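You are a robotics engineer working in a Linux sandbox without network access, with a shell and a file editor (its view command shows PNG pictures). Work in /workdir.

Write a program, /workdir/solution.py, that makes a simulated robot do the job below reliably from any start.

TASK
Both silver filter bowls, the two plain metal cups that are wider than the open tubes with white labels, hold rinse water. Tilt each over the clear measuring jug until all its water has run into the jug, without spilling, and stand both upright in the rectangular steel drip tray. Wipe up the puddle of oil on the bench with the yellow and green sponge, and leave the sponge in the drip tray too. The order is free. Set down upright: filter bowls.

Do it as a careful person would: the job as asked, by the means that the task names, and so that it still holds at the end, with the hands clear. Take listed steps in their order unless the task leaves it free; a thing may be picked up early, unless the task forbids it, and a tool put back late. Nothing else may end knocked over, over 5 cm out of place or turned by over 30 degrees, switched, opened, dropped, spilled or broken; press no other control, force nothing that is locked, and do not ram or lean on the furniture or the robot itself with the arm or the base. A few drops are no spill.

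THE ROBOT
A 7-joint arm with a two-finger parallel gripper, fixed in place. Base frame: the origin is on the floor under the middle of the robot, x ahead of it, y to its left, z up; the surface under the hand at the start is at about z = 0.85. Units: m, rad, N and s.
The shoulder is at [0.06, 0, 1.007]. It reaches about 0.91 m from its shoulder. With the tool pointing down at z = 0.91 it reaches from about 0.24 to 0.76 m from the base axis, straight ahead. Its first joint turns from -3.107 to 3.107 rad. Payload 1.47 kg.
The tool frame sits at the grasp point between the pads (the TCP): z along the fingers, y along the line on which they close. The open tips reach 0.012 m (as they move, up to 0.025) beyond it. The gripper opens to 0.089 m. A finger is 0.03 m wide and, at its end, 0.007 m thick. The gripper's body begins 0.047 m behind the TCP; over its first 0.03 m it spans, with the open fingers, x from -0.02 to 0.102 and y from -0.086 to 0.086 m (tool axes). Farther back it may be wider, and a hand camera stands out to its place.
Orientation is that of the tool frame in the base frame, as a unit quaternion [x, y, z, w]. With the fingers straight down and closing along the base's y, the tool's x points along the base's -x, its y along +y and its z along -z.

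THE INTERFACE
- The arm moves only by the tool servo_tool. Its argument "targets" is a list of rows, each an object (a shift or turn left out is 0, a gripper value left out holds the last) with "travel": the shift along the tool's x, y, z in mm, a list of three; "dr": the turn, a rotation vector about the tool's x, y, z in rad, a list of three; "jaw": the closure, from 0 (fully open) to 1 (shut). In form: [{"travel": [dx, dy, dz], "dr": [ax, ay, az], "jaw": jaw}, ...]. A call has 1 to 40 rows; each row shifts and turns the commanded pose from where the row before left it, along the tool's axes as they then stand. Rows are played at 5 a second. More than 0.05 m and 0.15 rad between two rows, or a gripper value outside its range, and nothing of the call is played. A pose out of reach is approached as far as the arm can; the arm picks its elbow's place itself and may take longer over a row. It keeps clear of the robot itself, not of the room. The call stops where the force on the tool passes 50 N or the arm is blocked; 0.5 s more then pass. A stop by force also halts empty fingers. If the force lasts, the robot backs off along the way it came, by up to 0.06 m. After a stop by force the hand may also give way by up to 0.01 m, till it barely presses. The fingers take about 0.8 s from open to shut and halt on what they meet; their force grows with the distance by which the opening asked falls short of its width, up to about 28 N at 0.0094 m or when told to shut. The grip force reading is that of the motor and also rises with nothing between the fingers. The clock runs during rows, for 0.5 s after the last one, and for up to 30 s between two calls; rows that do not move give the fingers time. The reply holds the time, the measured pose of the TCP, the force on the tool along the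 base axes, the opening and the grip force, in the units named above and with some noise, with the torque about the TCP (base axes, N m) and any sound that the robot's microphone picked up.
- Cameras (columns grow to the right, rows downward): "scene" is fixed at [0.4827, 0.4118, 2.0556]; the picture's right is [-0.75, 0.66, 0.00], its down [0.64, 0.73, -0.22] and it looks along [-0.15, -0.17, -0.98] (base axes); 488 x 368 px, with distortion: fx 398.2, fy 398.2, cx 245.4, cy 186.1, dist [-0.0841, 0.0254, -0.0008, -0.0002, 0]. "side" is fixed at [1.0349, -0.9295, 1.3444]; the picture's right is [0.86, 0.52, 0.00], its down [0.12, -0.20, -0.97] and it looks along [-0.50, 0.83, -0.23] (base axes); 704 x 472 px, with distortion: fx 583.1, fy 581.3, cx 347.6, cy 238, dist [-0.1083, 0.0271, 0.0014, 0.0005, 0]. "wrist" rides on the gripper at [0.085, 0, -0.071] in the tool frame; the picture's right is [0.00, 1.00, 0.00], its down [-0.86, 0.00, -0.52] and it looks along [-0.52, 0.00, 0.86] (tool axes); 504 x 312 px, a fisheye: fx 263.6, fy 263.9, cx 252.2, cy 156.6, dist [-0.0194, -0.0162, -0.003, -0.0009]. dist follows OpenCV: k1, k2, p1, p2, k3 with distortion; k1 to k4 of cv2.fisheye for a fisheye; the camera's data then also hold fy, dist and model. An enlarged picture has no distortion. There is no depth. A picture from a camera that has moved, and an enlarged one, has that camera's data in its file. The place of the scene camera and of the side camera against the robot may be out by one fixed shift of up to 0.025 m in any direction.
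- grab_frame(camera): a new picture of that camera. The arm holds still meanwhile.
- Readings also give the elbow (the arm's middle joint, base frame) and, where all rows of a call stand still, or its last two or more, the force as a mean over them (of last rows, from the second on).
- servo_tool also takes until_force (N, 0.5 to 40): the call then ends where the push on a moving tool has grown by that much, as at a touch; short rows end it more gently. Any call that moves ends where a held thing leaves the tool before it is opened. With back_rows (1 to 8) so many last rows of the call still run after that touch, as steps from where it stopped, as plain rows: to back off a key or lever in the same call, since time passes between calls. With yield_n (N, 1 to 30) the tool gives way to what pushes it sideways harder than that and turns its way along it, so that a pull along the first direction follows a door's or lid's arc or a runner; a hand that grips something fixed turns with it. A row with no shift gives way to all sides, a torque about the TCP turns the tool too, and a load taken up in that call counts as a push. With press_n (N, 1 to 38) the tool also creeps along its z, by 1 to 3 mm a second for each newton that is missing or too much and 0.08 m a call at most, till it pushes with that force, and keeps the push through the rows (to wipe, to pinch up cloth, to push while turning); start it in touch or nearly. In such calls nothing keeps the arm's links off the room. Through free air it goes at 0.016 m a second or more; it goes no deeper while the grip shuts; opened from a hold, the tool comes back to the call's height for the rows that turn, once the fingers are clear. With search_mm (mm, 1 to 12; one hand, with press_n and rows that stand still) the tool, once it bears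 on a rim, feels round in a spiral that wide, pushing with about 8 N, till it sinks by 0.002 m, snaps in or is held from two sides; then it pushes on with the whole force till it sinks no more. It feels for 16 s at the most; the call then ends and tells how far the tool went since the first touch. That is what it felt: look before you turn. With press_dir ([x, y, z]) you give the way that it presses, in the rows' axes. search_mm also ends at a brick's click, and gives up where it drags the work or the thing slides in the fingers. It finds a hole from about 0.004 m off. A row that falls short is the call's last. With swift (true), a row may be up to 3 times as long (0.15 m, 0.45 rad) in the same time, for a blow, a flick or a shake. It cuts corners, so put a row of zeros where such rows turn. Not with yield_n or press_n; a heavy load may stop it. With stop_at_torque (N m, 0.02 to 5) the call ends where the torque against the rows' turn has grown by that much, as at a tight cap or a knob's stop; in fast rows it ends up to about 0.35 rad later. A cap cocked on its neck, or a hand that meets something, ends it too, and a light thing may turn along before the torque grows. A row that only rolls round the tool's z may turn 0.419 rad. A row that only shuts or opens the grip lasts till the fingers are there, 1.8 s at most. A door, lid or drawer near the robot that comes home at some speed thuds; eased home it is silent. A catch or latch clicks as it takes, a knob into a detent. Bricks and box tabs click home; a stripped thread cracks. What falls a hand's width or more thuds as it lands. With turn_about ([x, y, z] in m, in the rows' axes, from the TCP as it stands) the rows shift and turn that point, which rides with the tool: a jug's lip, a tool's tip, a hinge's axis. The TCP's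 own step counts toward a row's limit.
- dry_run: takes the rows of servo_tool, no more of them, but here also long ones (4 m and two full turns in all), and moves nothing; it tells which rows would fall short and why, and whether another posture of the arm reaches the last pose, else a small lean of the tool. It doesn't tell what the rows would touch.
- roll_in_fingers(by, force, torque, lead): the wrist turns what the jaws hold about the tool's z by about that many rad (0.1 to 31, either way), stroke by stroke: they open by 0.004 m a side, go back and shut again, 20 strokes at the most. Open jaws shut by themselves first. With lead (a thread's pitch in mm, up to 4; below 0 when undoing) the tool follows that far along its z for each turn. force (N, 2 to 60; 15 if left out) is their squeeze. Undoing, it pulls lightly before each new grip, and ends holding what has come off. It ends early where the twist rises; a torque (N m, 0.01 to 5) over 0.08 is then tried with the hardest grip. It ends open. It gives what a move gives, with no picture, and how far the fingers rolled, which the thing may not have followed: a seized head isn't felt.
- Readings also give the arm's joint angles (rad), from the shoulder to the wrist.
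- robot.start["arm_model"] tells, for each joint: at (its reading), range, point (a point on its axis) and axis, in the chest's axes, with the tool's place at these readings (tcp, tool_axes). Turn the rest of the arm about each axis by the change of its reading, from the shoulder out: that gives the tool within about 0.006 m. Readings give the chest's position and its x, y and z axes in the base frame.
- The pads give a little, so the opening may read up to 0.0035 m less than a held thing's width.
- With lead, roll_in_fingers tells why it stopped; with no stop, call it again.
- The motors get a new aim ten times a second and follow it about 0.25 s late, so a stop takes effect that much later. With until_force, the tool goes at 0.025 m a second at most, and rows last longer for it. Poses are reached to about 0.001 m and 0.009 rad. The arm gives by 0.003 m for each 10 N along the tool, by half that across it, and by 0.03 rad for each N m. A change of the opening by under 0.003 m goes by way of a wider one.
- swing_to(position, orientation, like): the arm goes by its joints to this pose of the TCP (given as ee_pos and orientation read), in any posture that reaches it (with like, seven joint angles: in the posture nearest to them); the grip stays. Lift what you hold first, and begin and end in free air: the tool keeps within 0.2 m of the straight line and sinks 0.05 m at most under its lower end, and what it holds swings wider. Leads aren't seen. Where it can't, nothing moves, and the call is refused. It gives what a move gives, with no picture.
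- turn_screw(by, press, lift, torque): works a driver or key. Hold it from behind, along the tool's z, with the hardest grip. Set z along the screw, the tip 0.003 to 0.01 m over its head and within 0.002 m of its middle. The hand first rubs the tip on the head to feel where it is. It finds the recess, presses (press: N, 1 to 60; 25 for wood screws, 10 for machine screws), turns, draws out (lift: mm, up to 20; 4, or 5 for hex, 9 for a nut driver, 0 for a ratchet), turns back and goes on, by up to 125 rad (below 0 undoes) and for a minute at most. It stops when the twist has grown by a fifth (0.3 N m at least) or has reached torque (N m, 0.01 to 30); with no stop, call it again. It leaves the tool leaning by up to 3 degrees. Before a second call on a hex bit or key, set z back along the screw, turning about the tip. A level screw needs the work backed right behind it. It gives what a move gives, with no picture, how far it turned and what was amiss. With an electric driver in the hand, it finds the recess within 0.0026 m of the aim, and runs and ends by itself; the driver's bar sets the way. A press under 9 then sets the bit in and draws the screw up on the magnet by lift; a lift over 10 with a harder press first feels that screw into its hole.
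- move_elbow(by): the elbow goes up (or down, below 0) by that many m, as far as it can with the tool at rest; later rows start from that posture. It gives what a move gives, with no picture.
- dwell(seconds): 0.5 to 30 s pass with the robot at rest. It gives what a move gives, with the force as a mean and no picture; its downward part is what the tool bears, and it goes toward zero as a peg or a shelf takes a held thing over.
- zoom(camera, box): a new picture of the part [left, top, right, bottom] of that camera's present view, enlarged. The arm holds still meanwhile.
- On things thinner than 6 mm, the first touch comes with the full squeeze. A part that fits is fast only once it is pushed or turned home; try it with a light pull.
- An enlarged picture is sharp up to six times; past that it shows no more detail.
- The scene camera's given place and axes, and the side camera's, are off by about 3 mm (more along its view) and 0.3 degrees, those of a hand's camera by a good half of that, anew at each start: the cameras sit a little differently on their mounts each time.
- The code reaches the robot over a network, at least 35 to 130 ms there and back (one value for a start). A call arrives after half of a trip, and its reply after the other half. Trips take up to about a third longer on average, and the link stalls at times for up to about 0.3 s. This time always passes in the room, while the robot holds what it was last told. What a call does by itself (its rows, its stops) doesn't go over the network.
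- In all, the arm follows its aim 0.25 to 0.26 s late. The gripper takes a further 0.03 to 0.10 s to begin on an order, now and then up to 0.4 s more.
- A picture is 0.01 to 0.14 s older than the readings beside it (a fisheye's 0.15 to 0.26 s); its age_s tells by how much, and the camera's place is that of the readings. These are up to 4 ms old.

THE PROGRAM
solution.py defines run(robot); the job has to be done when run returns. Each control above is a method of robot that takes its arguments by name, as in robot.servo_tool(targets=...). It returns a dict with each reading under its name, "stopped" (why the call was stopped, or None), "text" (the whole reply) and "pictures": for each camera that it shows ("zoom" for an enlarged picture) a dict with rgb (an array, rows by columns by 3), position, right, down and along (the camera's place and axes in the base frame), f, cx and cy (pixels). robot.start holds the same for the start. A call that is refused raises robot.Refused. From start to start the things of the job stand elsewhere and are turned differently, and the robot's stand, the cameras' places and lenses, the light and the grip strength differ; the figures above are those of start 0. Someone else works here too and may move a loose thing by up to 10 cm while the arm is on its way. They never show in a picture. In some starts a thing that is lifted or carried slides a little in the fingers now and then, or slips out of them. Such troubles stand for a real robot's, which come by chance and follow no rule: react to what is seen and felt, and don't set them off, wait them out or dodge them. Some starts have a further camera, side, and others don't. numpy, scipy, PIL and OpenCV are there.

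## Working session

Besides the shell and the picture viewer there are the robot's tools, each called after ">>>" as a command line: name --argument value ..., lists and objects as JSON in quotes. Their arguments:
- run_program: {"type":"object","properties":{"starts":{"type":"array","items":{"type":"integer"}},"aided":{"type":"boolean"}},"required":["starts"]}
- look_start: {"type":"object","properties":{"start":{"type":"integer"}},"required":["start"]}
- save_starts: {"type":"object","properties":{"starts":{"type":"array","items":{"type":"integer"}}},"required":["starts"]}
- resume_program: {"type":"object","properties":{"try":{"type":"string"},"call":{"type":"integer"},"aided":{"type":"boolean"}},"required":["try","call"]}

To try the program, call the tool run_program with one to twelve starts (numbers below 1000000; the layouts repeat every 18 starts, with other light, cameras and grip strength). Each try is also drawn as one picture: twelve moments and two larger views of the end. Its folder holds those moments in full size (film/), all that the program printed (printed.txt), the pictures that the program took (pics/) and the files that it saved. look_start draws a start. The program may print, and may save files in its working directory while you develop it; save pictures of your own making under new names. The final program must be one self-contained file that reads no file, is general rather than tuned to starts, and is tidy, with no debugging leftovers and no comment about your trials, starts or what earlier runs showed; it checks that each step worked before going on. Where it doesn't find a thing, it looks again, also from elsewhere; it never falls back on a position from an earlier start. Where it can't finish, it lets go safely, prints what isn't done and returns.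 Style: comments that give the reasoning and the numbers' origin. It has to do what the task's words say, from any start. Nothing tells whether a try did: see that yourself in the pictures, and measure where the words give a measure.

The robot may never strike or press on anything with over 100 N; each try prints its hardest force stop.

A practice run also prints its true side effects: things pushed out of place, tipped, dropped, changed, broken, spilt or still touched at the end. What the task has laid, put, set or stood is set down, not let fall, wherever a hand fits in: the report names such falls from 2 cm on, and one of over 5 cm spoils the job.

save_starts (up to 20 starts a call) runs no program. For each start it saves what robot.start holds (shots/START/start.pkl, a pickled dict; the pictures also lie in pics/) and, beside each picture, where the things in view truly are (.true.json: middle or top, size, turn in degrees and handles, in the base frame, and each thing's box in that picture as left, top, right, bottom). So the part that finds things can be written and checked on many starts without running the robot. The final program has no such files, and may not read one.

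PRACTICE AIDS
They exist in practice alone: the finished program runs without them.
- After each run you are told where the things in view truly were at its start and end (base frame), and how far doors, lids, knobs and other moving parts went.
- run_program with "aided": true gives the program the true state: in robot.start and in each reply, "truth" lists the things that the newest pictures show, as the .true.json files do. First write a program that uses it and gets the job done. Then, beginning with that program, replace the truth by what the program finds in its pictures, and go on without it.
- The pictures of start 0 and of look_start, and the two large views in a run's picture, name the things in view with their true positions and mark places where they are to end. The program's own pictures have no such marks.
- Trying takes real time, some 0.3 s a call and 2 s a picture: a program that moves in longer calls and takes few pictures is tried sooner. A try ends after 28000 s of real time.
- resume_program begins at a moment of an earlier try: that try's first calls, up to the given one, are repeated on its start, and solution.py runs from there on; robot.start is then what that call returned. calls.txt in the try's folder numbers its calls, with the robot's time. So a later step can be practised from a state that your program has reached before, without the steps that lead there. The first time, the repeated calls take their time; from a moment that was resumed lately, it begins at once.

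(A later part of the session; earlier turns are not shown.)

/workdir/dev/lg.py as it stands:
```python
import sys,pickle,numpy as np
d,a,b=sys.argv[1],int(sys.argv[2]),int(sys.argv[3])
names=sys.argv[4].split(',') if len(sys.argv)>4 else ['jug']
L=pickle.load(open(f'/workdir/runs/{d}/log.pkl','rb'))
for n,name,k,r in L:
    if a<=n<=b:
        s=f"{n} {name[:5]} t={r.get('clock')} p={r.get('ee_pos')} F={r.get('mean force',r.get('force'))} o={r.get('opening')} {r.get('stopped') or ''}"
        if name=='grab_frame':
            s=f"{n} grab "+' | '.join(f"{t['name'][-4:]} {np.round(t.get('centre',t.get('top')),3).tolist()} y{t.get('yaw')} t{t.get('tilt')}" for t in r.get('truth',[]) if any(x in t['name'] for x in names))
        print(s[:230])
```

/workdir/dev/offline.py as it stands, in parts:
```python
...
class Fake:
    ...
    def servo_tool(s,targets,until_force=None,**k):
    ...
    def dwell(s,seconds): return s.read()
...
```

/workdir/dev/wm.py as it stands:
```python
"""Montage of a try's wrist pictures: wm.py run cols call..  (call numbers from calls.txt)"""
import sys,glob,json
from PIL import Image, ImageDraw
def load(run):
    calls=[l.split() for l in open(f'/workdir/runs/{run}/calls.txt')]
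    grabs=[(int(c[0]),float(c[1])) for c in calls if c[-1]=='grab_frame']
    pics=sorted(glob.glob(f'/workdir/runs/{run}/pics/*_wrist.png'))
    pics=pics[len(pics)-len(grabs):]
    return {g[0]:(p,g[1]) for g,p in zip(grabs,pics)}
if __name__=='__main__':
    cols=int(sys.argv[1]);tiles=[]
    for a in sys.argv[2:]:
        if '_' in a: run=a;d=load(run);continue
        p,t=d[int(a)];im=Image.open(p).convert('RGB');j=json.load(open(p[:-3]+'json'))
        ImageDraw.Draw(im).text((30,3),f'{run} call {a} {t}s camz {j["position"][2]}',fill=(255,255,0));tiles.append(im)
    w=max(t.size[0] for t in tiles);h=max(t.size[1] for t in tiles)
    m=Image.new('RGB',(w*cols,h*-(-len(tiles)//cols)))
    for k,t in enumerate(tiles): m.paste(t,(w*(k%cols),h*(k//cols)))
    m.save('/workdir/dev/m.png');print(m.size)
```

```bash
cd /workdir && python dev/lg.py 017_start58 264 278 bowl; python dev/lg.py 018_start66 223 237 bowl; grep -l -i "slid\|left the\|slip" runs/*/out.txt runs/*/printed.txt 2>/dev/null; diff <(sed -n '/def take_bowl/,/def pour/p' runs/018_start66/solution.py) <(sed -n '/def take_bowl/,/def pour/p' solution.py)
```

```text
264 servo t=404.3 p=[0.1885, 0.4202, 0.9397] F=[0.1, 0.5, 0.4] o=0.0886 
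265 dwell t=405.4 p=[0.1884, 0.4201, 0.9398] F=[0.06, 0.19, 0.04] o=0.0886 
266 grab bowl [0.744, -0.34, 0.914] y-45.0 t0 | bowl [0.182, 0.42, 0.91] y47.0 t0
267 servo t=407.2 p=[0.1884, 0.4202, 0.9399] F=[0.03, 0.11, 0.17] o=0.0731 
268 servo t=409.1 p=[0.1906, 0.4187, 0.9888] F=[-0.7, 0.2, -2.9] o=0.0736 
269 dwell t=410.1 p=[0.1902, 0.4187, 0.9891] F=[0.17, 0.38, -3.62] o=0.0736 
270 grab bowl [0.744, -0.34, 0.914] y-45.0 t0 | bowl [0.187, 0.421, 0.91] y44.0 t0
271 dwell t=412.2 p=[0.1903, 0.4188, 0.9891] F=[-0.18, 0.01, -4.18] o=0.0736 
272 grab bowl [0.744, -0.34, 0.914] y-45.0 t0 | bowl [0.187, 0.421, 0.91] y44.0 t0
273 dwell t=414.2 p=[0.1903, 0.4188, 0.9891] F=[-0.18, -0.17, -3.82] o=0.0736 
274 grab bowl [0.744, -0.34, 0.914] y-45.0 t0 | bowl [0.187, 0.421, 0.91] y44.0 t0
275 servo t=416.3 p=[0.1905, 0.4192, 0.9889] F=[0.4, 0.9, -0.9] o=0.0736 stopped in row 3: the force on the tool changed by as much as was asked; the commanded pose now lies on the row's line, as far along as the tool got
276 servo t=417.3 p=[0.1909, 0.418, 0.989] F=[0.0, -0.22, -0.24] o=0.0888 
277 servo t=419.9 p=[0.2317, 0.3905, 1.1239] F=[-0.4, -0.4, 0.5] o=0.0888 
278 servo t=421.4 p=[0.2349, 0.3895, 1.2202] F=[-0.2, 0.5, 0.3] o=0.0888 
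223 servo t=338.4 p=[0.3788, 0.1143, 0.9402] F=[-0.2, -1.0, 0.0] o=0.0888 
224 dwell t=339.4 p=[0.3786, 0.1144, 0.9402] F=[0.05, -0.1, -0.02] o=0.0888 
225 grab bowl [0.274, 0.313, 0.91] y4.0 t0 | bowl [0.387, 0.113, 0.91] y50.0 t0
226 servo t=341.2 p=[0.3787, 0.1142, 0.9406] F=[0.08, 0.51, 0.19] o=0.0716 
227 servo t=343.3 p=[0.3777, 0.1145, 0.9911] F=[0.7, -0.6, 2.6] o=0.0701 
228 dwell t=344.3 p=[0.3777, 0.1145, 0.9911] F=[1.08, -0.58, 2.4] o=0.0701 
229 grab bowl [0.274, 0.313, 0.91] y4.0 t0 | bowl [0.393, 0.107, 0.91] y42.0 t1
230 dwell t=346.6 p=[0.3777, 0.1145, 0.9911] F=[0.98, -0.52, 2.5] o=0.0701 
231 grab bowl [0.274, 0.313, 0.91] y4.0 t0 | bowl [0.393, 0.107, 0.91] y42.0 t1
232 dwell t=348.7 p=[0.3777, 0.1145, 0.9911] F=[0.97, -0.48, 2.35] o=0.0701 
233 grab bowl [0.274, 0.313, 0.91] y4.0 t0 | bowl [0.393, 0.107, 0.91] y42.0 t1
234 servo t=351.3 p=[0.3779, 0.1145, 0.991] F=[1.6, -0.9, 0.6] o=0.0695 stopped in row 3: the force on the tool changed by as much as was asked; the commanded pose now lies on the row's line, as far along as the tool got
235 servo t=352.9 p=[0.3779, 0.1143, 0.991] F=[-0.05, 0.11, -0.28] o=0.0892 
236 servo t=355.3 p=[0.3351, 0.1368, 1.1244] F=[-0.2, -0.2, 0.0] o=0.0892 
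237 servo t=356.8 p=[0.3361, 0.1371, 1.2196] F=[0.3, -0.4, -0.1] o=0.0892 
runs/017_start58/out.txt
runs/018_start66/out.txt
runs/015_start46/printed.txt
runs/019_start72/printed.txt
runs/020_start85/printed.txt
runs/020_start89/printed.txt
6,7c6,7
<             return [gate(near), shifted(near, up=0.1), near, grasp, shifted(grasp, up=0.05),
<                     shifted(grasp, up=0.16), gate(grasp)]
---
>             return [gate(near), shifted(near, up=0.1), near,
>                     *(shifted(grasp, up) for up in (0, 0.04, 0.08, 0.16)), gate(grasp)]
28,29c28,29
<         # Checked at 5 cm already: a bowl that is slipping can be set down from there at once.
<         for poses in (rise[:1], rise[1:]):
---
>         # Checked from 4 cm on: a bowl that slips is then still between the pads.
>         for poses in (rise[:1], rise[1:2], rise[2:]):
34,41d33
<     def take_bowl(s,b):
<         s.hit('bowl',b,[0.03,0.03]);super().take_bowl(b)
<     def take_sponge(s):
<         s.hit('sponge',s.one('sponge'),[-0.04,-0.02]);super().take_sponge()
<     def grip(s,thing,hold,width):
<         super().grip(thing,hold,width)
<         if thing.kind=='sponge' and s.hit('dropsponge'):
<             s.hand.set_opening(0.074);s.hand.go([shifted(s.hand.pose,up=0.045)]);s.hand.set_opening(width)
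```

```bash
cd /workdir && python - <<'EOF'
import sys,json;sys.path.insert(0,'dev')
from wm import load
for run in('019_start72','020_start89','020_start85'):
    d=load(run);print(run)
    print(' '.join(f"{n}:{json.load(open(p[:-3]+'json'))['position'][2]:.3f}" for n,(p,t) in d.items() if json.load(open(p[:-3]+'json'))['position'][2]<1.2))
EOF
cat runs/015_start46/printed.txt | cut -c1-200 | grep -n -i -B5 -A6 "slid\|left the\|slip"
```

```text
019_start72
69:1.041 78:1.043 109:1.027 157:1.150 160:1.049 163:1.050 167:1.087 170:1.127 179:1.187 185:1.063 196:1.101 253:1.147 256:1.046 259:1.046 263:1.087 265:1.087 267:1.087 322:1.148 325:1.050 328:1.048 332:1.087 335:1.126 344:1.186 350:1.066 370:1.089
020_start89
76:1.041 85:1.041 131:1.025 189:1.147 192:1.048 195:1.048 199:1.089 201:1.089 203:1.089 257:1.147 260:1.048 263:1.047 267:1.087 270:1.127 279:1.187 285:1.066 297:1.097 350:1.147 353:1.047 356:1.047 360:1.086 363:1.127
020_start85
72:1.150 75:1.051 78:1.051 82:1.090 85:1.130 97:1.191 103:1.065 118:1.097 183:1.042 192:1.043 219:1.024 272:1.145 275:1.050 278:1.049 282:1.088 285:1.129
1-oil 503 [0.58 0.3 ]
2-hold 73 check_bowl [-33.  -0.  24.   1.] 30 0.0719
3-hold 96 check_bowl [-29.   1.  30.  -7.] 30 0.0719
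4:# 99 servo_tool 120.0 [0.5518, 0.0985, 1.069] 0.0001 stopped in row 12: the held thing left the tool; the commanded pose is now the measured one ['heard: thud']
5:TROUBLE 99 a move was stopped: stopped in row 12: the held thing left the tool; the commanded pose is now the measured one
6-   filter bowl [0.434, 0.095, 0.91] 0
7-   filter bowl [0.596, 0.17, 0.886] 89
8-   sponge [0.566, 0.434, 0.866] None
9-oil 514 [0.58  0.299]
10-hold 156 check_bowl [  54. -168.  239.  -30.] 30 0.0001
11-TROUBLE 156 bowl lost
```

```bash
cd /workdir && cp solution.py dev/solution_019.py && cat > dev/slip.py <<'EOF'
import numpy as np
from scipy.spatial.transform import Rotation
WIDTH = 0.0
def run(robot):
    r = robot.start
    R = Rotation.from_quat(r["orientation"]).as_matrix()
    up = R.T @ [0, 0, 1]
    def show(tag, r):
        print(tag, r["clock"], r["ee_pos"], "o", r["opening"], "g", r["grip_force"], r.get("force"), r["stopped"],
              [l for l in r["text"].split("\n") if "heard" in l])
    def look():
        g = robot.grab_frame(camera="wrist")
        for t in g["truth"]:
            if t["name"] == "filter bowl" and t["centre"][1] > 0.05:
                print("   bowl", g["clock"], t["centre"], "tilt", t["tilt"])
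    show("grip", robot.servo_tool(targets=[{"jaw": 1 - WIDTH / 0.089}]))
    look()
    for k in range(3):
        r = robot.servo_tool(targets=[{"travel": (up * 40 / 3).tolist()}] * 3)
        show("lift", r)
        look()
        show("dwell", robot.dwell(seconds=0.5))
        look()
        if r["stopped"]:
            break
EOF
cp dev/slip.py solution.py
```

```text
(no output)
```

>>> resume_program --try "020_start85" --call 278 --aided true

```text
start 85: the program crashed; ended at 436 s after 2 calls; force stops 0; side effects: bowl is still touched; picture: runs/021_start85/film.png
truly, at the start (base frame, m): filter bowl middle [0.411, 0.238, 0.91], turned -175.0 degrees; measuring jug middle [0.484, 0.041, 0.922], turned -22.0 degrees; drip tray top [0.75, -0.191, 0.854], turned -42.0 degrees; filter bowl middle [0.254, 0.347, 0.91], turned 21.0 degrees; sponge middle [0.474, 0.361, 0.866]
truly, at the end (base frame, m): filter bowl middle [0.801, -0.169, 0.914], turned -19.0 degrees; measuring jug middle [0.484, 0.041, 0.922], turned -22.0 degrees; drip tray top [0.75, -0.191, 0.854], turned -42.0 degrees; filter bowl middle [0.255, 0.348, 0.91], turned 20.0 degrees; sponge middle [0.705, -0.165, 0.87]; nut middle [0.425, 0.482, 0.868], turned -5.0 degrees; nut middle [0.399, 0.509, 0.868], turned -45.0 degrees; steel parts dish middle [0.417, 0.502, 0.871], turned -45.0 degrees; nut middle [0.426, 0.51, 0.868], turned -25.0 degrees; microfibre cloth middle [0.25, 0.644, 0.853], its own corners [[0.101, 0.639, 0.853], [0.249, 0.498, 0.853], [0.392, 0.647, 0.853], [0.244, 0.788, 0.854]], 100% lying open; ultrasonic bath power button middle [0.457, 0.691, 0.876], slid to -0.0 (shut 0.0, open 0.002); tare key middle [0.661, 0.442, 0.872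], slid to -0.0 (shut 0.0, open 0.002); ultrasonic bath timer knob middle [0.409, 0.73, 0.882], turned to 0.0 degrees (shut 0.0, open 270.0)
truly, parts that move: tare key slides from 0 (shut) to 2 (open) mm: -0 at the start, -0 to -0 on the way, -0 at the end; sander trigger turns from 0 (shut) to 6 (open) degrees: -0 at the start, -0 to -0 on the way, -0 at the end; ultrasonic bath power button slides from 0 (shut) to 2 (open) mm: -0 at the start, -0 to -0 on the way, -0 at the end; ultrasonic bath timer knob turns from 0 (shut) to 270 (open) degrees: 0 at the start, 0 to 0 on the way, 0 at the end
grip 435.6 [0.2631, 0.3434, 0.9401] o 0.0719 g 27.7 [-0.1, -1.1, 0.3] None []
Traceback (most recent call last):
  File "solution.py", line 17, in run
    look()
    ~~~~^^
  File "solution.py", line 15, in look
    print("   bowl", g["clock"], t["centre"], "tilt", t["tilt"])
                     ~^^^^^^^^^
KeyError: 'clock'
```

```bash
cd /workdir && sed -i 's/g\["clock"\], //' dev/slip.py && cp dev/slip.py solution.py
```

```text
(no output)
```

>>> resume_program --try "020_start85" --call 278 --aided true

```text
start 85: the program ran to its end; ended at 443 s after 14 calls; force stops 0; side effects: bowl is still touched; picture: runs/022_start85/film.png
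truly, at the start (base frame, m): filter bowl middle [0.411, 0.238, 0.91], turned -175.0 degrees; measuring jug middle [0.484, 0.041, 0.922], turned -22.0 degrees; drip tray top [0.75, -0.191, 0.854], turned -42.0 degrees; filter bowl middle [0.254, 0.347, 0.91], turned 21.0 degrees; sponge middle [0.474, 0.361, 0.866]
truly, at the end (base frame, m): filter bowl middle [0.801, -0.169, 0.914], turned -19.0 degrees; measuring jug middle [0.484, 0.041, 0.922], turned -22.0 degrees; drip tray top [0.75, -0.191, 0.854], turned -42.0 degrees; filter bowl middle [0.254, 0.347, 1.029], turned 20.0 degrees; sponge middle [0.705, -0.165, 0.87]; nut middle [0.425, 0.482, 0.868], turned -5.0 degrees; nut middle [0.399, 0.509, 0.868], turned -45.0 degrees; steel parts dish middle [0.417, 0.502, 0.871], turned -45.0 degrees; nut middle [0.426, 0.51, 0.868], turned -25.0 degrees; microfibre cloth middle [0.25, 0.644, 0.853], its own corners [[0.101, 0.639, 0.853], [0.249, 0.498, 0.853], [0.392, 0.647, 0.853], [0.244, 0.788, 0.854]], 100% lying open; ultrasonic bath power button middle [0.457, 0.691, 0.876], slid to -0.0 (shut 0.0, open 0.002)
truly, parts that move: ultrasonic bath power button slides from 0 (shut) to 2 (open) mm: -0 at the start, -0 to -0 on the way, -0 at the end; tare key slides from 0 (shut) to 2 (open) mm: -0 at the start, -0 to -0 on the way, -0 at the end; ultrasonic bath timer knob turns from 0 (shut) to 270 (open) degrees: 0 at the start, 0 to 0 on the way, 0 at the end
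grip 435.6 [0.2629, 0.3431, 0.9401] o 0.072 g 27.5 [-0.3, -1.0, 0.2] None []
   bowl [0.255, 0.348, 0.91] tilt 0
lift 436.9 [0.2635, 0.3432, 0.9793] o 0.072 g 27.6 [0.6, 0.3, -3.4] None []
   bowl [0.255, 0.348, 0.949] tilt 0
dwell 438.1 [0.2635, 0.3434, 0.9791] o 0.072 g 27.4 [0.7, 0.5, -3.9] None []
   bowl [0.255, 0.348, 0.949] tilt 0
lift 439.4 [0.2629, 0.3432, 1.0201] o 0.072 g 27.6 [1.0, 0.1, -3.5] None []
   bowl [0.255, 0.348, 0.99] tilt 0
dwell 440.5 [0.2629, 0.3431, 1.0197] o 0.072 g 28.3 [0.0, -0.3, -4.5] None []
   bowl [0.255, 0.348, 0.99] tilt 0
lift 441.8 [0.2628, 0.3427, 1.0592] o 0.072 g 27.9 [0.4, 0.1, -3.8] None []
   bowl [0.254, 0.347, 1.029] tilt 0
dwell 443.0 [0.2627, 0.3427, 1.0589] o 0.072 g 27.2 [0.2, 0.2, -3.3] None []
   bowl [0.254, 0.347, 1.029] tilt 0
```

```bash
cd /workdir && cat > dev/slip.py <<'EOF'
import time
import numpy as np
from scipy.spatial.transform import Rotation
WIDTH = None
def run(robot):
    r = robot.start
    print(sorted(r))
    R = Rotation.from_quat(r["orientation"]).as_matrix()
    up = R.T @ [0, 0, 1]
    def show(tag, r):
        print(tag, r["clock"], r["ee_pos"], "o", r["opening"], "g", r["grip_force"], r.get("force"), r["stopped"],
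              [l for l in r["text"].split("\n") if "heard" in l])
    def look():
        g = robot.grab_frame(camera="wrist")
        for t in g["truth"]:
            if t["name"] == "filter bowl" and t["centre"][1] > 0.05:
                print("   bowl", t["centre"], "tilt", t["tilt"])
    t0 = time.process_time()
    while time.process_time() - t0 < 0.12: pass
    rows = [{"travel": (up * 40 / 3).tolist()} for _ in range(3)]
    if WIDTH: rows[0]["jaw"] = 1 - WIDTH / 0.089
    show("lift", robot.servo_tool(targets=rows))
    look()
    show("dwell", robot.dwell(seconds=0.5))
    look()
EOF
cp dev/slip.py solution.py; cat runs/022_start85/calls.txt | tail -16 | tr '\n' ';'; sed -n 276,284p runs/020_start85/calls.txt | tr '\n' ';'
```

```text
277 433.8 s dwell;278 433.9 s grab_frame;279 435.6 s servo_tool;280 435.7 s grab_frame;281 436.9 s servo_tool;282 437.0 s grab_frame;283 438.1 s dwell;284 438.2 s grab_frame;285 439.4 s servo_tool;286 439.4 s grab_frame;287 440.5 s dwell;288 440.6 s grab_frame;289 441.8 s servo_tool;290 441.9 s grab_frame;291 443.0 s dwell;292 443.1 s grab_frame;276 432.8 s servo_tool;277 433.8 s dwell;278 433.9 s grab_frame;279 435.7 s servo_tool;280 436.9 s servo_tool;281 438.0 s dwell;282 438.0 s grab_frame;283 441.0 s servo_tool;284 442.1 s dwell;
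```

>>> resume_program --try "020_start85" --call 282 --aided true

```text
start 85: the program ran to its end; ended at 441 s after 4 calls; force stops 0; side effects: bowl is still touched; picture: runs/023_start85/film.png
truly, at the start (base frame, m): filter bowl middle [0.411, 0.238, 0.91], turned -175.0 degrees; measuring jug middle [0.484, 0.041, 0.922], turned -22.0 degrees; drip tray top [0.75, -0.191, 0.854], turned -42.0 degrees; filter bowl middle [0.254, 0.347, 0.91], turned 21.0 degrees; sponge middle [0.474, 0.361, 0.866]
truly, at the end (base frame, m): filter bowl middle [0.801, -0.169, 0.914], turned -19.0 degrees; measuring jug middle [0.484, 0.041, 0.922], turned -22.0 degrees; drip tray top [0.75, -0.191, 0.854], turned -42.0 degrees; filter bowl middle [0.255, 0.348, 0.99], turned 20.0 degrees; sponge middle [0.705, -0.165, 0.87]; nut middle [0.425, 0.482, 0.868], turned -5.0 degrees; nut middle [0.399, 0.509, 0.868], turned -45.0 degrees; steel parts dish middle [0.417, 0.502, 0.871], turned -45.0 degrees; nut middle [0.426, 0.51, 0.868], turned -25.0 degrees; microfibre cloth middle [0.25, 0.644, 0.853], its own corners [[0.101, 0.639, 0.853], [0.249, 0.498, 0.853], [0.392, 0.647, 0.853], [0.244, 0.788, 0.854]], 100% lying open; ultrasonic bath power button middle [0.457, 0.691, 0.876], slid to -0.0 (shut 0.0, open 0.002); ultrasonic bath timer knob middle [0.409, 0.73, 0.882], turned to 0.0 degrees (shut 0.0, open 270.0); tare key middle [0.661, 0.442, 0.872], slid to -0.0 (shut 0.0, open 0.002)
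truly, parts that move: ultrasonic bath power button slides from 0 (shut) to 2 (open) mm: -0 at the start, -0 to -0 on the way, -0 at the end; tare key slides from 0 (shut) to 2 (open) mm: -0 at the start, -0 to -0 on the way, -0 at the end; ultrasonic bath timer knob turns from 0 (shut) to 270 (open) degrees: 0 at the start, 0 to 0 on the way, 0 at the end
['arm_model', 'chest axes', 'chest position', 'clock', 'ee_pos', 'elbow', 'force', 'grip_force', 'joint angles', 'opening', 'orientation', 'pictures', 'stopped', 'taken', 'text', 'truth', 'wrist_torque']
lift 439.4 [0.2636, 0.3435, 1.0195] o 0.0716 g 27.8 [-0.5, 0.3, -2.8] None []
   bowl [0.255, 0.348, 0.99] tilt 0
dwell 440.5 [0.2631, 0.3433, 1.0197] o 0.0716 g 28.0 [0.6, 0.3, -3.3] None []
   bowl [0.255, 0.348, 0.99] tilt 0
```

```bash
cd /workdir && sed -n '163,171p;328,337p' runs/019_start72/calls.txt | tr '\n' ';'; echo; sed -n '78,87p' runs/020_start85/calls.txt | tr '\n' ';'; echo; sed -n '195,204p;263,272p' runs/020_start89/calls.txt | tr '\n' ';'; cat > solution.py <<'EOF'
def run(robot):
    r = robot.start
    print(r["clock"], r["ee_pos"], r["opening"], r["stopped"], r["text"], r["taken"])
    g = robot.grab_frame(camera="wrist")
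    for t in g["truth"]:
        if t["name"] == "filter bowl" and t["centre"][1] > 0.05:
            print("   bowl", t["centre"], "tilt", t["tilt"])
EOF
```

```text
163 263.0 s grab_frame;164 264.8 s servo_tool;165 266.0 s servo_tool;166 267.1 s dwell;167 267.2 s grab_frame;168 269.2 s servo_tool;169 270.3 s dwell;170 270.4 s grab_frame;171 273.3 s servo_tool;328 496.2 s grab_frame;329 498.0 s servo_tool;330 499.2 s servo_tool;331 500.3 s dwell;332 500.5 s grab_frame;333 502.5 s servo_tool;334 503.6 s dwell;335 503.7 s grab_frame;336 507.3 s servo_tool;337 508.4 s dwell;
78 103.1 s grab_frame;79 104.9 s servo_tool;80 106.1 s servo_tool;81 107.2 s dwell;82 107.2 s grab_frame;83 109.5 s servo_tool;84 110.6 s dwell;85 110.7 s grab_frame;86 114.5 s servo_tool;87 115.5 s dwell;
195 281.1 s grab_frame;196 282.9 s servo_tool;197 284.0 s servo_tool;198 285.1 s dwell;199 285.1 s grab_frame;200 287.2 s dwell;201 287.3 s grab_frame;202 289.1 s dwell;203 289.2 s grab_frame;204 290.9 s servo_tool;263 365.6 s grab_frame;264 367.4 s servo_tool;265 368.5 s servo_tool;266 369.6 s dwell;267 369.6 s grab_frame;268 371.7 s servo_tool;269 372.7 s dwell;270 372.8 s grab_frame;271 375.9 s servo_tool;272 376.9 s dwell;
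```

>>> resume_program --try "020_start85" --call 283 --aided true

```text
start 85: the program crashed; ended at 440 s after 0 calls; force stops 0; side effects: bowl is still touched; picture: runs/024_start85/film.png
truly, at the start (base frame, m): filter bowl middle [0.411, 0.238, 0.91], turned -175.0 degrees; measuring jug middle [0.484, 0.041, 0.922], turned -22.0 degrees; drip tray top [0.75, -0.191, 0.854], turned -42.0 degrees; filter bowl middle [0.254, 0.347, 0.91], turned 21.0 degrees; sponge middle [0.474, 0.361, 0.866]
truly, at the end (base frame, m): filter bowl middle [0.801, -0.169, 0.914], turned -19.0 degrees; measuring jug middle [0.484, 0.041, 0.922], turned -22.0 degrees; drip tray top [0.75, -0.191, 0.854], turned -42.0 degrees; filter bowl middle [0.255, 0.347, 0.99], turned 20.0 degrees; sponge middle [0.705, -0.165, 0.87]; nut middle [0.425, 0.482, 0.868], turned -5.0 degrees; nut middle [0.399, 0.509, 0.868], turned -45.0 degrees; steel parts dish middle [0.417, 0.502, 0.871], turned -45.0 degrees; nut middle [0.426, 0.51, 0.868], turned -25.0 degrees; microfibre cloth middle [0.25, 0.644, 0.853], its own corners [[0.101, 0.639, 0.853], [0.249, 0.498, 0.853], [0.392, 0.647, 0.853], [0.244, 0.788, 0.854]], 100% lying open; ultrasonic bath power button middle [0.457, 0.691, 0.876], slid to -0.0 (shut 0.0, open 0.002); ultrasonic bath timer knob middle [0.409, 0.73, 0.882], turned to 0.0 degrees (shut 0.0, open 270.0); tare key middle [0.661, 0.442, 0.872], slid to -0.0 (shut 0.0, open 0.002)
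truly, parts that move: ultrasonic bath power button slides from 0 (shut) to 2 (open) mm: -0 at the start, -0 to -0 on the way, -0 at the end; tare key slides from 0 (shut) to 2 (open) mm: -0 at the start, -0 to -0 on the way, -0 at the end; ultrasonic bath timer knob turns from 0 (shut) to 270 (open) degrees: 0 at the start, 0 to 0 on the way, 0 at the end
Traceback (most recent call last):
  File "solution.py", line 3, in run
    print(r["clock"], r["ee_pos"], r["opening"], r["stopped"], r["text"], r["taken"])
                                                                          ~^^^^^^^^^
KeyError: 'taken'
```

```bash
cd /workdir && cp dev/solution_019.py solution.py; for d in runs/00[89]* runs/01[0-8]*; do f=$d/printed.txt; [ -f $d/out.txt ] && f=$d/out.txt; n=$(grep -c -i "trouble" $f); echo -n "$(basename $d):$n "; done; echo; grep -h -i "trouble" runs/00[89]*/printed.txt runs/01[0-6]*/printed.txt runs/01[0-6]*/out.txt 2>/dev/null| cut -c1-150 | sed -E 's/[0-9]+//g' | sort | uniq -c | sort -rn | head -20; for r in 008_start18 010_start36 016_start55; do echo "== $r"; sed -n '/def take_bowl/,/def pour/p' runs/$r/solution.py | grep -v '^\s*$' | tail -22; done
```

```text
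008_start18:0 008_start19:0 008_start20:0 008_start21:0 008_start22:0 008_start23:0 008_start24:0 008_start25:0 008_start26:0 009_start27:0 009_start28:0 009_start29:0 009_start30:0 009_start31:0 009_start32:0 009_start33:0 009_start34:0 009_start35:0 010_start36:0 010_start37:0 010_start38:0 010_start39:0 010_start40:0 010_start41:0 010_start42:0 010_start43:0 010_start44:0 011_start0:2 012_start0:0 013_start0:0 014_start45:5 014_start48:0 015_start45:0 015_start46:5 015_start47:2 015_start49:4 015_start50:0 015_start51:1 015_start52:3 015_start53:1 016_start52:0 016_start53:0 016_start54:0 016_start55:0 016_start56:0 016_start57:0 017_start58:1 017_start59:0 017_start60:0 018_start61:1 018_start62:1 018_start63:0 018_start64:2 018_start65:1 018_start66:2 018_start67:2 018_start68:1 
      5 TROUBLE  there is no clear way to wipe
      5 TROUBLE  a move was stopped: the arm fell short by . m and . rad
      4 TROUBLE  there is no clear way to take the sponge
      3 TROUBLE  the fingers closed to . m, not on a bowl
      2 TROUBLE  moved
      1 TROUBLE  bowl lost
      1 TROUBLE  a move was stopped: stopped in row : the held thing left the tool; the commanded pose is now the measured one
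      1 <run_path>.Trouble: a move was stopped: the arm fell short by . m and . rad
      1     raise Trouble(f"a move was stopped: {stopped}")
== 008_start18
== 010_start36
            return [gate(near), shifted(near, up=0.08), near, grasp, shifted(grasp, up=0.14),
                    gate(grasp)]
        plans = []
        for bowl in bowls:
            yaws = headings_at(bowl.xy, 15)
            costs = self.rate([way(bowl, yaw) for yaw in yaws], self.without(bowl), FULL_OPENING)
            plans += [(cost, bowl, yaw) for cost, yaw in zip(costs, yaws)]
        cost, bowl, yaw = min(plans, key=lambda plan: plan[0])
        if not np.isfinite(cost):
            raise Trouble("there is no clear way to take a bowl")
        self.hand.set_opening(FULL_OPENING)
        self.travel(way(bowl, yaw)[0])
        for stage in (1, 2, 3):
            self.recheck(bowl)
            self.hand.go([way(bowl, yaw)[stage]], step=0.015)
        self.recheck(bowl, within=0.006)
        if not 0.064 < self.hand.set_opening(0) < 0.078:
            raise Trouble(f"the fingers closed to {self.hand.opening} m, not on a bowl")
        self.hold, self.things = FRESH_HOLD, self.without(bowl)
        self.hand.go(way(bowl, yaw)[4:], step=0.015)
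        self.check_hold()
    def pour(self):
== 016_start55
            grasp = hold.standing(bowl.xy, BENCH, yaw)
            near = shifted(grasp, back=0.02)
            return [gate(near), shifted(near, up=0.1), near, grasp, shifted(grasp, up=0.16),
                    gate(grasp)]
        # The flatter grip later reaches farther; the steeper one passes over the neighbours.
        choices = [(BowlHold.planned(rad(dip)), yaw) for dip in (30, 45)
                   for yaw in headings_at(bowl.xy)]
        costs = self.rate([way(*c) for c in choices], self.without(bowl), FULL_OPENING)
        costs += [4 * hold.dip for hold, _ in choices]
        hold, yaw = choices[self.choose(costs, "take a bowl")]
        self.hand.set_opening(FULL_OPENING)
        self.travel(way(hold, yaw)[0])
        for stage in (1, 2, 3):
            self.recheck(bowl)
            self.hand.go([way(hold, yaw)[stage]], step=0.015)
        self.recheck(bowl, within=0.006)
        if not 0.064 < self.hand.set_opening(0) < 0.078:
            raise Trouble(f"the fingers closed to {self.hand.opening} m, not on a bowl")
        self.hold, self.things = hold, self.without(bowl)
        self.hand.go(way(hold, yaw)[4:], step=0.015)
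        self.check_bowl()
    def pour(self):
```

```bash
cd /workdir && grep -h "hold .* fit" runs/017*/out.txt runs/018*/out.txt | awk '{print $3,$4,$7,$8}' | sed 's/o0\.//' | paste - - - - - - - | cut -c1-250 | head -30; python -c "
import json;d=json.load(open('shots/0/pics/000_scene.true.json')) if 0 else None"; ls shots | head -3; ls shots/$(ls shots | head -1)/pics; python - <<'EOF'
import json,glob
f=sorted(glob.glob('/workdir/shots/*/pics/*scene.true.json'))[0]
for t in json.load(open(f)):
    if isinstance(t,dict) and 'bowl' in t.get('name',''): print(t)
EOF
```

```text
take_bowl 0715 rim26 dip30	take_bowl 0715 rim25 dip32	pour 0715 rim26 dip32	pour 0715 rim26 dip29	pour 0715 rim28 dip29	set_down 0715 rim26 dip29	touch_down 0715 rim26 dip29
take_bowl 0736 rim-22 dip30	recover 0736 rim-21 dip28	touch_down 0736 rim-22 dip30	take_bowl 0716 rim27 dip28	take_bowl 0716 rim27 dip28	pour 0716 rim26 dip27	pour 0712 rim22 dip28
pour 0712 rim21 dip30	set_down 0712 rim21 dip29	touch_down 0712 rim21 dip29	take_bowl 0715 rim33 dip29	take_bowl 0715 rim32 dip28	pour 0715 rim33 dip30	pour 0715 rim33 dip30
pour 0715 rim33 dip30	set_down 0715 rim32 dip30	touch_down 0715 rim33 dip31	take_bowl 0725 rim33 dip29	take_bowl 0725 rim33 dip29	pour 0725 rim32 dip31	pour 0725 rim33 dip28
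pour 0725 rim33 dip30	set_down 0725 rim33 dip31	touch_down 0725 rim33 dip30	take_bowl 0725 rim28 dip30	take_bowl 0725 rim28 dip30	pour 0711 rim27 dip29	pour 0711 rim27 dip30
pour 0711 rim27 dip30	set_down 0711 rim27 dip30	touch_down 0711 rim27 dip30	take_bowl 0726 rim28 dip32	take_bowl 0726 rim24 dip33	pour 0726 rim24 dip29	pour 0726 rim24 dip30
pour 0726 rim25 dip28	set_down 0718 rim24 dip31	touch_down 0717 rim24 dip31	take_bowl 0711 rim31 dip30	take_bowl 0711 rim30 dip30	pour 0711 rim31 dip30	pour 0711 rim31 dip30
recover 0711 rim31 dip30	pour 0715 rim15 dip48	pour 0715 rim14 dip48	pour 0715 rim14 dip48	set_down 0715 rim15 dip48	touch_down 0715 rim14 dip48	take_bowl 0728 rim31 dip30
take_bowl 0728 rim31 dip30	pour 0728 rim31 dip30	pour 0728 rim31 dip30	pour 0728 rim31 dip30	set_down 0728 rim31 dip30	touch_down 0728 rim31 dip30	take_bowl 0727 rim29 dip30
take_bowl 0727 rim29 dip30	pour 0727 rim30 dip30	pour 0727 rim29 dip30	pour 0727 rim29 dip30	set_down 0727 rim26 dip30	recover 0727 rim29 dip30	set_down 0718 rim21 dip35
touch_down 0718 rim20 dip35	take_bowl 0718 rim29 dip24	take_bowl 0718 rim30 dip24	pour 0718 rim27 dip29	pour 0718 rim30 dip29	pour 0718 rim28 dip29	set_down 0718 rim30 dip29
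touch_down 0718 rim30 dip29	take_bowl 0723 rim32 dip30	take_bowl 0723 rim32 dip30	pour 0723 rim32 dip30	pour 0723 rim32 dip30	pour 0723 rim32 dip30	set_down 0723 rim32 dip30
touch_down 0723 rim32 dip30	take_bowl 0722 rim31 dip30	take_bowl 0722 rim30 dip30	pour 072 rim30 dip30	pour 072 rim30 dip30	pour 0717 rim30 dip30	set_down 0717 rim29 dip30
touch_down 0717 rim29 dip30	take_bowl 073 rim29 dip30	take_bowl 073 rim28 dip30	pour 073 rim28 dip30	pour 073 rim28 dip30	pour 073 rim29 dip30	set_down 073 rim29 dip30
touch_down 073 rim29 dip30	take_bowl 0728 rim28 dip30	take_bowl 0728 rim29 dip30	pour 0728 rim29 dip30	pour 0728 rim29 dip30	pour 0728 rim29 dip30	recover 0728 rim28 dip30
set_down 0728 rim27 dip30	touch_down 0728 rim29 dip30	take_bowl 0729 rim30 dip30	take_bowl 0729 rim26 dip30	pour 0724 rim23 dip30	pour 0724 rim24 dip30	pour 0724 rim24 dip30
set_down 0724 rim24 dip30	touch_down 0724 rim24 dip30	take_bowl 0724 rim28 dip30	take_bowl 0724 rim27 dip30	pour 0724 rim27 dip30	pour 0718 rim27 dip30	pour 0713 rim26 dip30
set_down 0713 rim28 dip30	touch_down 0713 rim27 dip30	take_bowl 0701 rim-22 dip30	recover 0701 rim-22 dip30	touch_down 0701 rim-22 dip30	take_bowl 0729 rim30 dip30	take_bowl 0729 rim30 dip30
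pour 0729 rim31 dip30	pour 0729 rim30 dip30	pour 0724 rim30 dip30	set_down 0724 rim31 dip30	touch_down 071 rim23 dip30	take_bowl 0714 rim29 dip30	take_bowl 0714 rim30 dip25
pour 0714 rim29 dip31	pour 0714 rim29 dip31	pour 0714 rim29 dip31	set_down 0711 rim20 dip31	touch_down 0711 rim24 dip31	take_bowl 0712 rim32 dip30	take_bowl 0712 rim32 dip30
pour 0712 rim32 dip30	pour 0712 rim32 dip30	recover 0712 rim32 dip30	pour 0712 rim31 dip30	pour 0712 rim32 dip30	pour 0764 rim30 dip30	recover 0709 rim37 dip25
set_down 0709 rim37 dip25	touch_down 0709 rim37 dip25	take_bowl 0727 rim34 dip30	take_bowl 0727 rim34 dip30	pour 0727 rim33 dip30	pour 0727 rim34 dip30	pour 0727 rim34 dip30
set_down 0727 rim33 dip30	touch_down 0727 rim34 dip30	take_bowl 0729 rim32 dip30	take_bowl 0729 rim32 dip30	pour 0729 rim32 dip30	pour 0729 rim33 dip30	pour 0729 rim33 dip30
set_down 0729 rim33 dip30	touch_down 0729 rim33 dip30	take_bowl 0723 rim27 dip30	take_bowl 0723 rim27 dip30	pour 0723 rim27 dip30	pour 0716 rim26 dip30	pour 0716 rim26 dip30
set_down 0716 rim27 dip30	recover 0716 rim26 dip30	set_down 0716 rim26 dip30	touch_down 0716 rim26 dip30	take_bowl 0728 rim27 dip30	take_bowl 0728 rim28 dip30	pour 0728 rim28 dip30
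pour 0725 rim27 dip30	pour 0725 rim26 dip30	set_down 0725 rim26 dip30	touch_down 0725 rim27 dip30			
0
1
10
000_scene.json
000_scene.png
000_scene.true.json
000_side.json
000_side.png
000_side.true.json
000_wrist.json
000_wrist.png
000_wrist.true.json
```

```bash
cd /workdir && for d in runs/015* runs/016*; do f=$d/printed.txt; [ -f $d/out.txt ] && f=$d/out.txt; echo "$(basename $d): $(grep '^hold.*check_bowl' $f | sed -E 's/.*\[ *([-0-9]+)\. +([-0-9]+)\. +([-0-9]+)\. +([-0-9]+)\.\].*/\1,\3,\4/' | tr '\n' ' ')"; done; grep -m8 -i hold runs/009_start27/printed.txt runs/010_start36/printed.txt runs/008_start18/printed.txt| cut -c1-150; python - <<'EOF'
import json,glob
f=sorted(glob.glob('/workdir/shots/*/pics/*scene.true.json'))[0]
d=json.load(open(f));d=d if isinstance(d,list) else next(v for v in d.values() if isinstance(v,list))
print([t for t in d if 'bowl' in str(t)][:1])
EOF
```

```text
015_start45: 1,-1,0 3,2,-6 2,3,5 1,-0,0 1,1,-2 1,0,2 
015_start46: -33,24,1 -29,30,-7 54,239,-30 
015_start47: 1,0,0 2,1,-3 3,2,-5 2,4,5 -1,-0,0 -0,1,-2 2,4,-5 1,3,5 
015_start49: 0,-0,0 0,2,-2 1,1,2 2,-0,0 -3,2,-3 -3,3,3 
015_start50: 2,1,0 1,1,0 -0,1,0 3,5,-7 3,5,7 
015_start51: 1,1,0 2,-0,0 2,1,-2 2,1,2 
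015_start52: -1,-0,0 10,12,-22 9,13,22 0,1,0 2,4,-4 2,6,-4 2,5,4 
015_start53: 2,1,0 30,20,-52 15,16,-20 15,15,30 -0,-1,0 
016_start52: 0,2,-0 -4,3,1 -5,3,-1 -4,3,1 -1,1,-0 -1,4,-2 -1,3,1 
016_start53: -1,0,-0 1,-0,-0 
016_start54: 1,0,-0 -2,3,1 -1,3,-1 -2,2,1 1,1,-0 6,-2,-0 
016_start55: 0,2,-0 0,-1,-0 
016_start56: 1,-0,-0 1,2,2 1,2,0 -1,0,-0 
016_start57: 0,3,-0 -1,2,-0 
[{'name': 'filter bowl', 'centre': [0.285, 0.412, 0.91], 'size': [0.074, 0.072, 0.12], 'yaw': 42.0, 'tilt': 0, 'foot_top_z': [0.85, 0.97], 'box': [284, 212, 314, 243]}]
```

```bash
cd /workdir && cat > dev/slip.py <<'EOF'
import numpy as np
from scipy.spatial.transform import Rotation
WIDTH, HIGH, AHEAD, LIFT = 0.0, 43, 0, 40
def run(robot):
    r = robot.start
    R = Rotation.from_quat(r["orientation"]).as_matrix()
    up = R.T @ [0, 0, 1]
    fwd = R[:, 2] * [1, 1, 0]; fwd = R.T @ fwd / np.linalg.norm(fwd)
    def show(tag, r):
        print(tag, r["clock"], r["ee_pos"], "o", r["opening"], "g", r["grip_force"], r.get("force"), r["stopped"],
              [l for l in r["text"].split("\n") if "heard" in l])
    def look():
        g = robot.grab_frame(camera="wrist")
        for t in g["truth"]:
            if t["name"] == "filter bowl" and t["centre"][1] > 0.05:
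                print("   bowl", t["centre"], "tilt", t["tilt"])
    robot.servo_tool(targets=[{"travel": ((up * HIGH + fwd * AHEAD) / 3).tolist()}] * 3)
    show("grip", robot.servo_tool(targets=[{"jaw": 1 - WIDTH / 0.089}]))
    look()
    n = int(np.ceil(LIFT / 15))
    show("lift", robot.servo_tool(targets=[{"travel": (up * LIFT / n).tolist()}] * n))
    look()
    show("dwell", robot.dwell(seconds=2))
    look()
EOF
cp dev/slip.py solution.py
```

```text
(no output)
```

>>> resume_program --try "020_start85" --call 278 --aided true

```text
start 85: the program ran to its end; ended at 441 s after 7 calls; force stops 0; side effects: bowl is still touched; picture: runs/025_start85/film.png
truly, at the start (base frame, m): filter bowl middle [0.411, 0.238, 0.91], turned -175.0 degrees; measuring jug middle [0.484, 0.041, 0.922], turned -22.0 degrees; drip tray top [0.75, -0.191, 0.854], turned -42.0 degrees; filter bowl middle [0.254, 0.347, 0.91], turned 21.0 degrees; sponge middle [0.474, 0.361, 0.866]
truly, at the end (base frame, m): filter bowl middle [0.801, -0.169, 0.914], turned -19.0 degrees; measuring jug middle [0.484, 0.041, 0.922], turned -22.0 degrees; drip tray top [0.75, -0.191, 0.854], turned -42.0 degrees; filter bowl middle [0.255, 0.347, 0.95], turned 20.0 degrees; sponge middle [0.705, -0.165, 0.87]; nut middle [0.425, 0.482, 0.868], turned -5.0 degrees; nut middle [0.399, 0.509, 0.868], turned -45.0 degrees; steel parts dish middle [0.417, 0.502, 0.871], turned -45.0 degrees; nut middle [0.426, 0.51, 0.868], turned -25.0 degrees; microfibre cloth middle [0.25, 0.644, 0.853], its own corners [[0.101, 0.639, 0.853], [0.249, 0.498, 0.853], [0.392, 0.647, 0.853], [0.244, 0.788, 0.854]], 100% lying open; ultrasonic bath power button middle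 [0.457, 0.691, 0.876], slid to -0.0 (shut 0.0, open 0.002); tare key middle [0.661, 0.442, 0.872], slid to -0.0 (shut 0.0, open 0.002); ultrasonic bath timer knob middle [0.409, 0.73, 0.882], turned to 0.0 degrees (shut 0.0, open 270.0)
truly, parts that move: ultrasonic bath power button slides from 0 (shut) to 2 (open) mm: -0 at the start, -0 to -0 on the way, -0 at the end; tare key slides from 0 (shut) to 2 (open) mm: -0 at the start, -0 to -0 on the way, -0 at the end; ultrasonic bath timer knob turns from 0 (shut) to 270 (open) degrees: 0 at the start, 0 to 0 on the way, 0 at the end
grip 436.8 [0.2625, 0.3424, 0.9838] o 0.0726 g 27.9 [-0.4, 0.4, 0.5] None []
   bowl [0.254, 0.347, 0.91] tilt 0
lift 438.1 [0.2629, 0.343, 1.0236] o 0.0726 g 28.2 [0.7, 0.5, -3.9] None []
   bowl [0.255, 0.347, 0.95] tilt 0
dwell 440.8 [0.263, 0.3429, 1.0235] o 0.0726 g 27.7 [0.1, -0.9, -3.9] None []
   bowl [0.255, 0.347, 0.95] tilt 0
```

```bash
cd /workdir && head -5 solution.py && python dev/build.py && cmp solution.py dev/solution_019.py && echo restored; ls runs | tail -7
```

```text
import numpy as np
from scipy.spatial.transform import Rotation
WIDTH, HIGH, AHEAD, LIFT = 0.0, 43, 0, 40
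def run(robot):
    r = robot.start
unused: []
1408 lines
restored
020_start88
020_start89
021_start85
022_start85
023_start85
024_start85
025_start85
```

```bash
cd /workdir && sed -i 's/^WIDTH, HIGH, AHEAD, LIFT = .*/WIDTH, HIGH, AHEAD, LIFT = 0.0, 51, 0, 60/' dev/slip.py && cp dev/slip.py solution.py
```

```text
(no output)
```

>>> resume_program --try "020_start85" --call 278 --aided true

```text
start 85: the program ran to its end; ended at 441 s after 7 calls; force stops 0; side effects: bowl is still touched; picture: runs/026_start85/film.png
truly, at the start (base frame, m): filter bowl middle [0.411, 0.238, 0.91], turned -175.0 degrees; measuring jug middle [0.484, 0.041, 0.922], turned -22.0 degrees; drip tray top [0.75, -0.191, 0.854], turned -42.0 degrees; filter bowl middle [0.254, 0.347, 0.91], turned 21.0 degrees; sponge middle [0.474, 0.361, 0.866]
truly, at the end (base frame, m): filter bowl middle [0.801, -0.169, 0.914], turned -19.0 degrees; measuring jug middle [0.484, 0.041, 0.922], turned -22.0 degrees; drip tray top [0.75, -0.191, 0.854], turned -42.0 degrees; filter bowl middle [0.243, 0.336, 0.961], turned 20.0 degrees; sponge middle [0.705, -0.165, 0.87]; nut middle [0.425, 0.482, 0.868], turned -5.0 degrees; nut middle [0.399, 0.509, 0.868], turned -45.0 degrees; steel parts dish middle [0.417, 0.502, 0.871], turned -45.0 degrees; nut middle [0.426, 0.51, 0.868], turned -25.0 degrees; microfibre cloth middle [0.25, 0.644, 0.853], its own corners [[0.101, 0.639, 0.853], [0.249, 0.498, 0.853], [0.392, 0.647, 0.853], [0.244, 0.788, 0.854]], 100% lying open; ultrasonic bath power button middle [0.457, 0.691, 0.876], slid to -0.0 (shut 0.0, open 0.002); ultrasonic bath timer knob middle [0.409, 0.73, 0.882], turned to 0.0 degrees (shut 0.0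, open 270.0); tare key middle [0.661, 0.442, 0.872], slid to -0.0 (shut 0.0, open 0.002)
truly, parts that move: ultrasonic bath power button slides from 0 (shut) to 2 (open) mm: -0 at the start, -0 to -0 on the way, -0 at the end; tare key slides from 0 (shut) to 2 (open) mm: -0 at the start, -0 to -0 on the way, -0 at the end; ultrasonic bath timer knob turns from 0 (shut) to 270 (open) degrees: 0 at the start, 0 to 0 on the way, 0 at the end
grip 436.8 [0.2626, 0.3423, 0.9919] o 0.0029 g 25.3 [0.4, -0.4, 0.0] None []
   bowl [0.234, 0.319, 0.91] tilt 0
lift 438.3 [0.2619, 0.3431, 1.0517] o 0.0031 g 25.5 [-0.4, -0.1, -3.9] None []
   bowl [0.242, 0.335, 0.962] tilt 16
dwell 441.0 [0.262, 0.3431, 1.0513] o 0.0031 g 25.5 [-0.2, -0.2, -4.6] None []
   bowl [0.243, 0.336, 0.961] tilt 17
```

```bash
cd /workdir && sed -i 's/^WIDTH, HIGH, AHEAD, LIFT = .*/WIDTH, HIGH, AHEAD, LIFT = 0.06, 51, 0, 60/' dev/slip.py && cp dev/slip.py solution.py
```

```text
(no output)
```

>>> resume_program --try "020_start85" --call 278 --aided true

```text
start 85: the program ran to its end; ended at 441 s after 7 calls; force stops 0; side effects: none; picture: runs/027_start85/film.png
truly, at the start (base frame, m): filter bowl middle [0.411, 0.238, 0.91], turned -175.0 degrees; measuring jug middle [0.484, 0.041, 0.922], turned -22.0 degrees; drip tray top [0.75, -0.191, 0.854], turned -42.0 degrees; filter bowl middle [0.254, 0.347, 0.91], turned 21.0 degrees; sponge middle [0.474, 0.361, 0.866]
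truly, at the end (base frame, m): filter bowl middle [0.801, -0.169, 0.914], turned -19.0 degrees; measuring jug middle [0.484, 0.041, 0.922], turned -22.0 degrees; drip tray top [0.75, -0.191, 0.854], turned -42.0 degrees; filter bowl middle [0.256, 0.353, 0.91], turned 19.0 degrees; sponge middle [0.705, -0.165, 0.87]; nut middle [0.425, 0.482, 0.868], turned -5.0 degrees; nut middle [0.399, 0.509, 0.868], turned -45.0 degrees; steel parts dish middle [0.417, 0.502, 0.871], turned -45.0 degrees; nut middle [0.426, 0.51, 0.868], turned -25.0 degrees; microfibre cloth middle [0.25, 0.644, 0.853], its own corners [[0.101, 0.639, 0.853], [0.249, 0.498, 0.853], [0.392, 0.647, 0.853], [0.244, 0.788, 0.854]], 100% lying open; ultrasonic bath power button middle [0.457, 0.691, 0.876], slid to -0.0 (shut 0.0, open 0.002); ultrasonic bath timer knob middle [0.409, 0.73, 0.882], turned to 0.0 degrees (shut 0.0, open 270.0); tare key middle [0.661, 0.442, 0.872], slid to -0.0 (shut 0.0, open 0.002)
truly, parts that move: ultrasonic bath power button slides from 0 (shut) to 2 (open) mm: -0 at the start, -0 to -0 on the way, -0 at the end; tare key slides from 0 (shut) to 2 (open) mm: -0 at the start, -0 to -0 on the way, -0 at the end; ultrasonic bath timer knob turns from 0 (shut) to 270 (open) degrees: 0 at the start, 0 to 0 on the way, 0 at the end
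grip 436.6 [0.2626, 0.3424, 0.9922] o 0.0601 g 0.0 [0.2, -0.3, -0.1] stopped in row 1: the held thing left the tool; the commanded pose is now the measured one []
   bowl [0.256, 0.353, 0.91] tilt 0
lift 438.1 [0.2618, 0.3426, 1.0527] o 0.0601 g 0.1 [-0.5, -0.2, 0.0] None []
   bowl [0.256, 0.353, 0.91] tilt 0
dwell 440.8 [0.2619, 0.3427, 1.0526] o 0.0601 g 0.0 [-0.1, -0.3, -0.2] None []
   bowl [0.256, 0.353, 0.91] tilt 0
```

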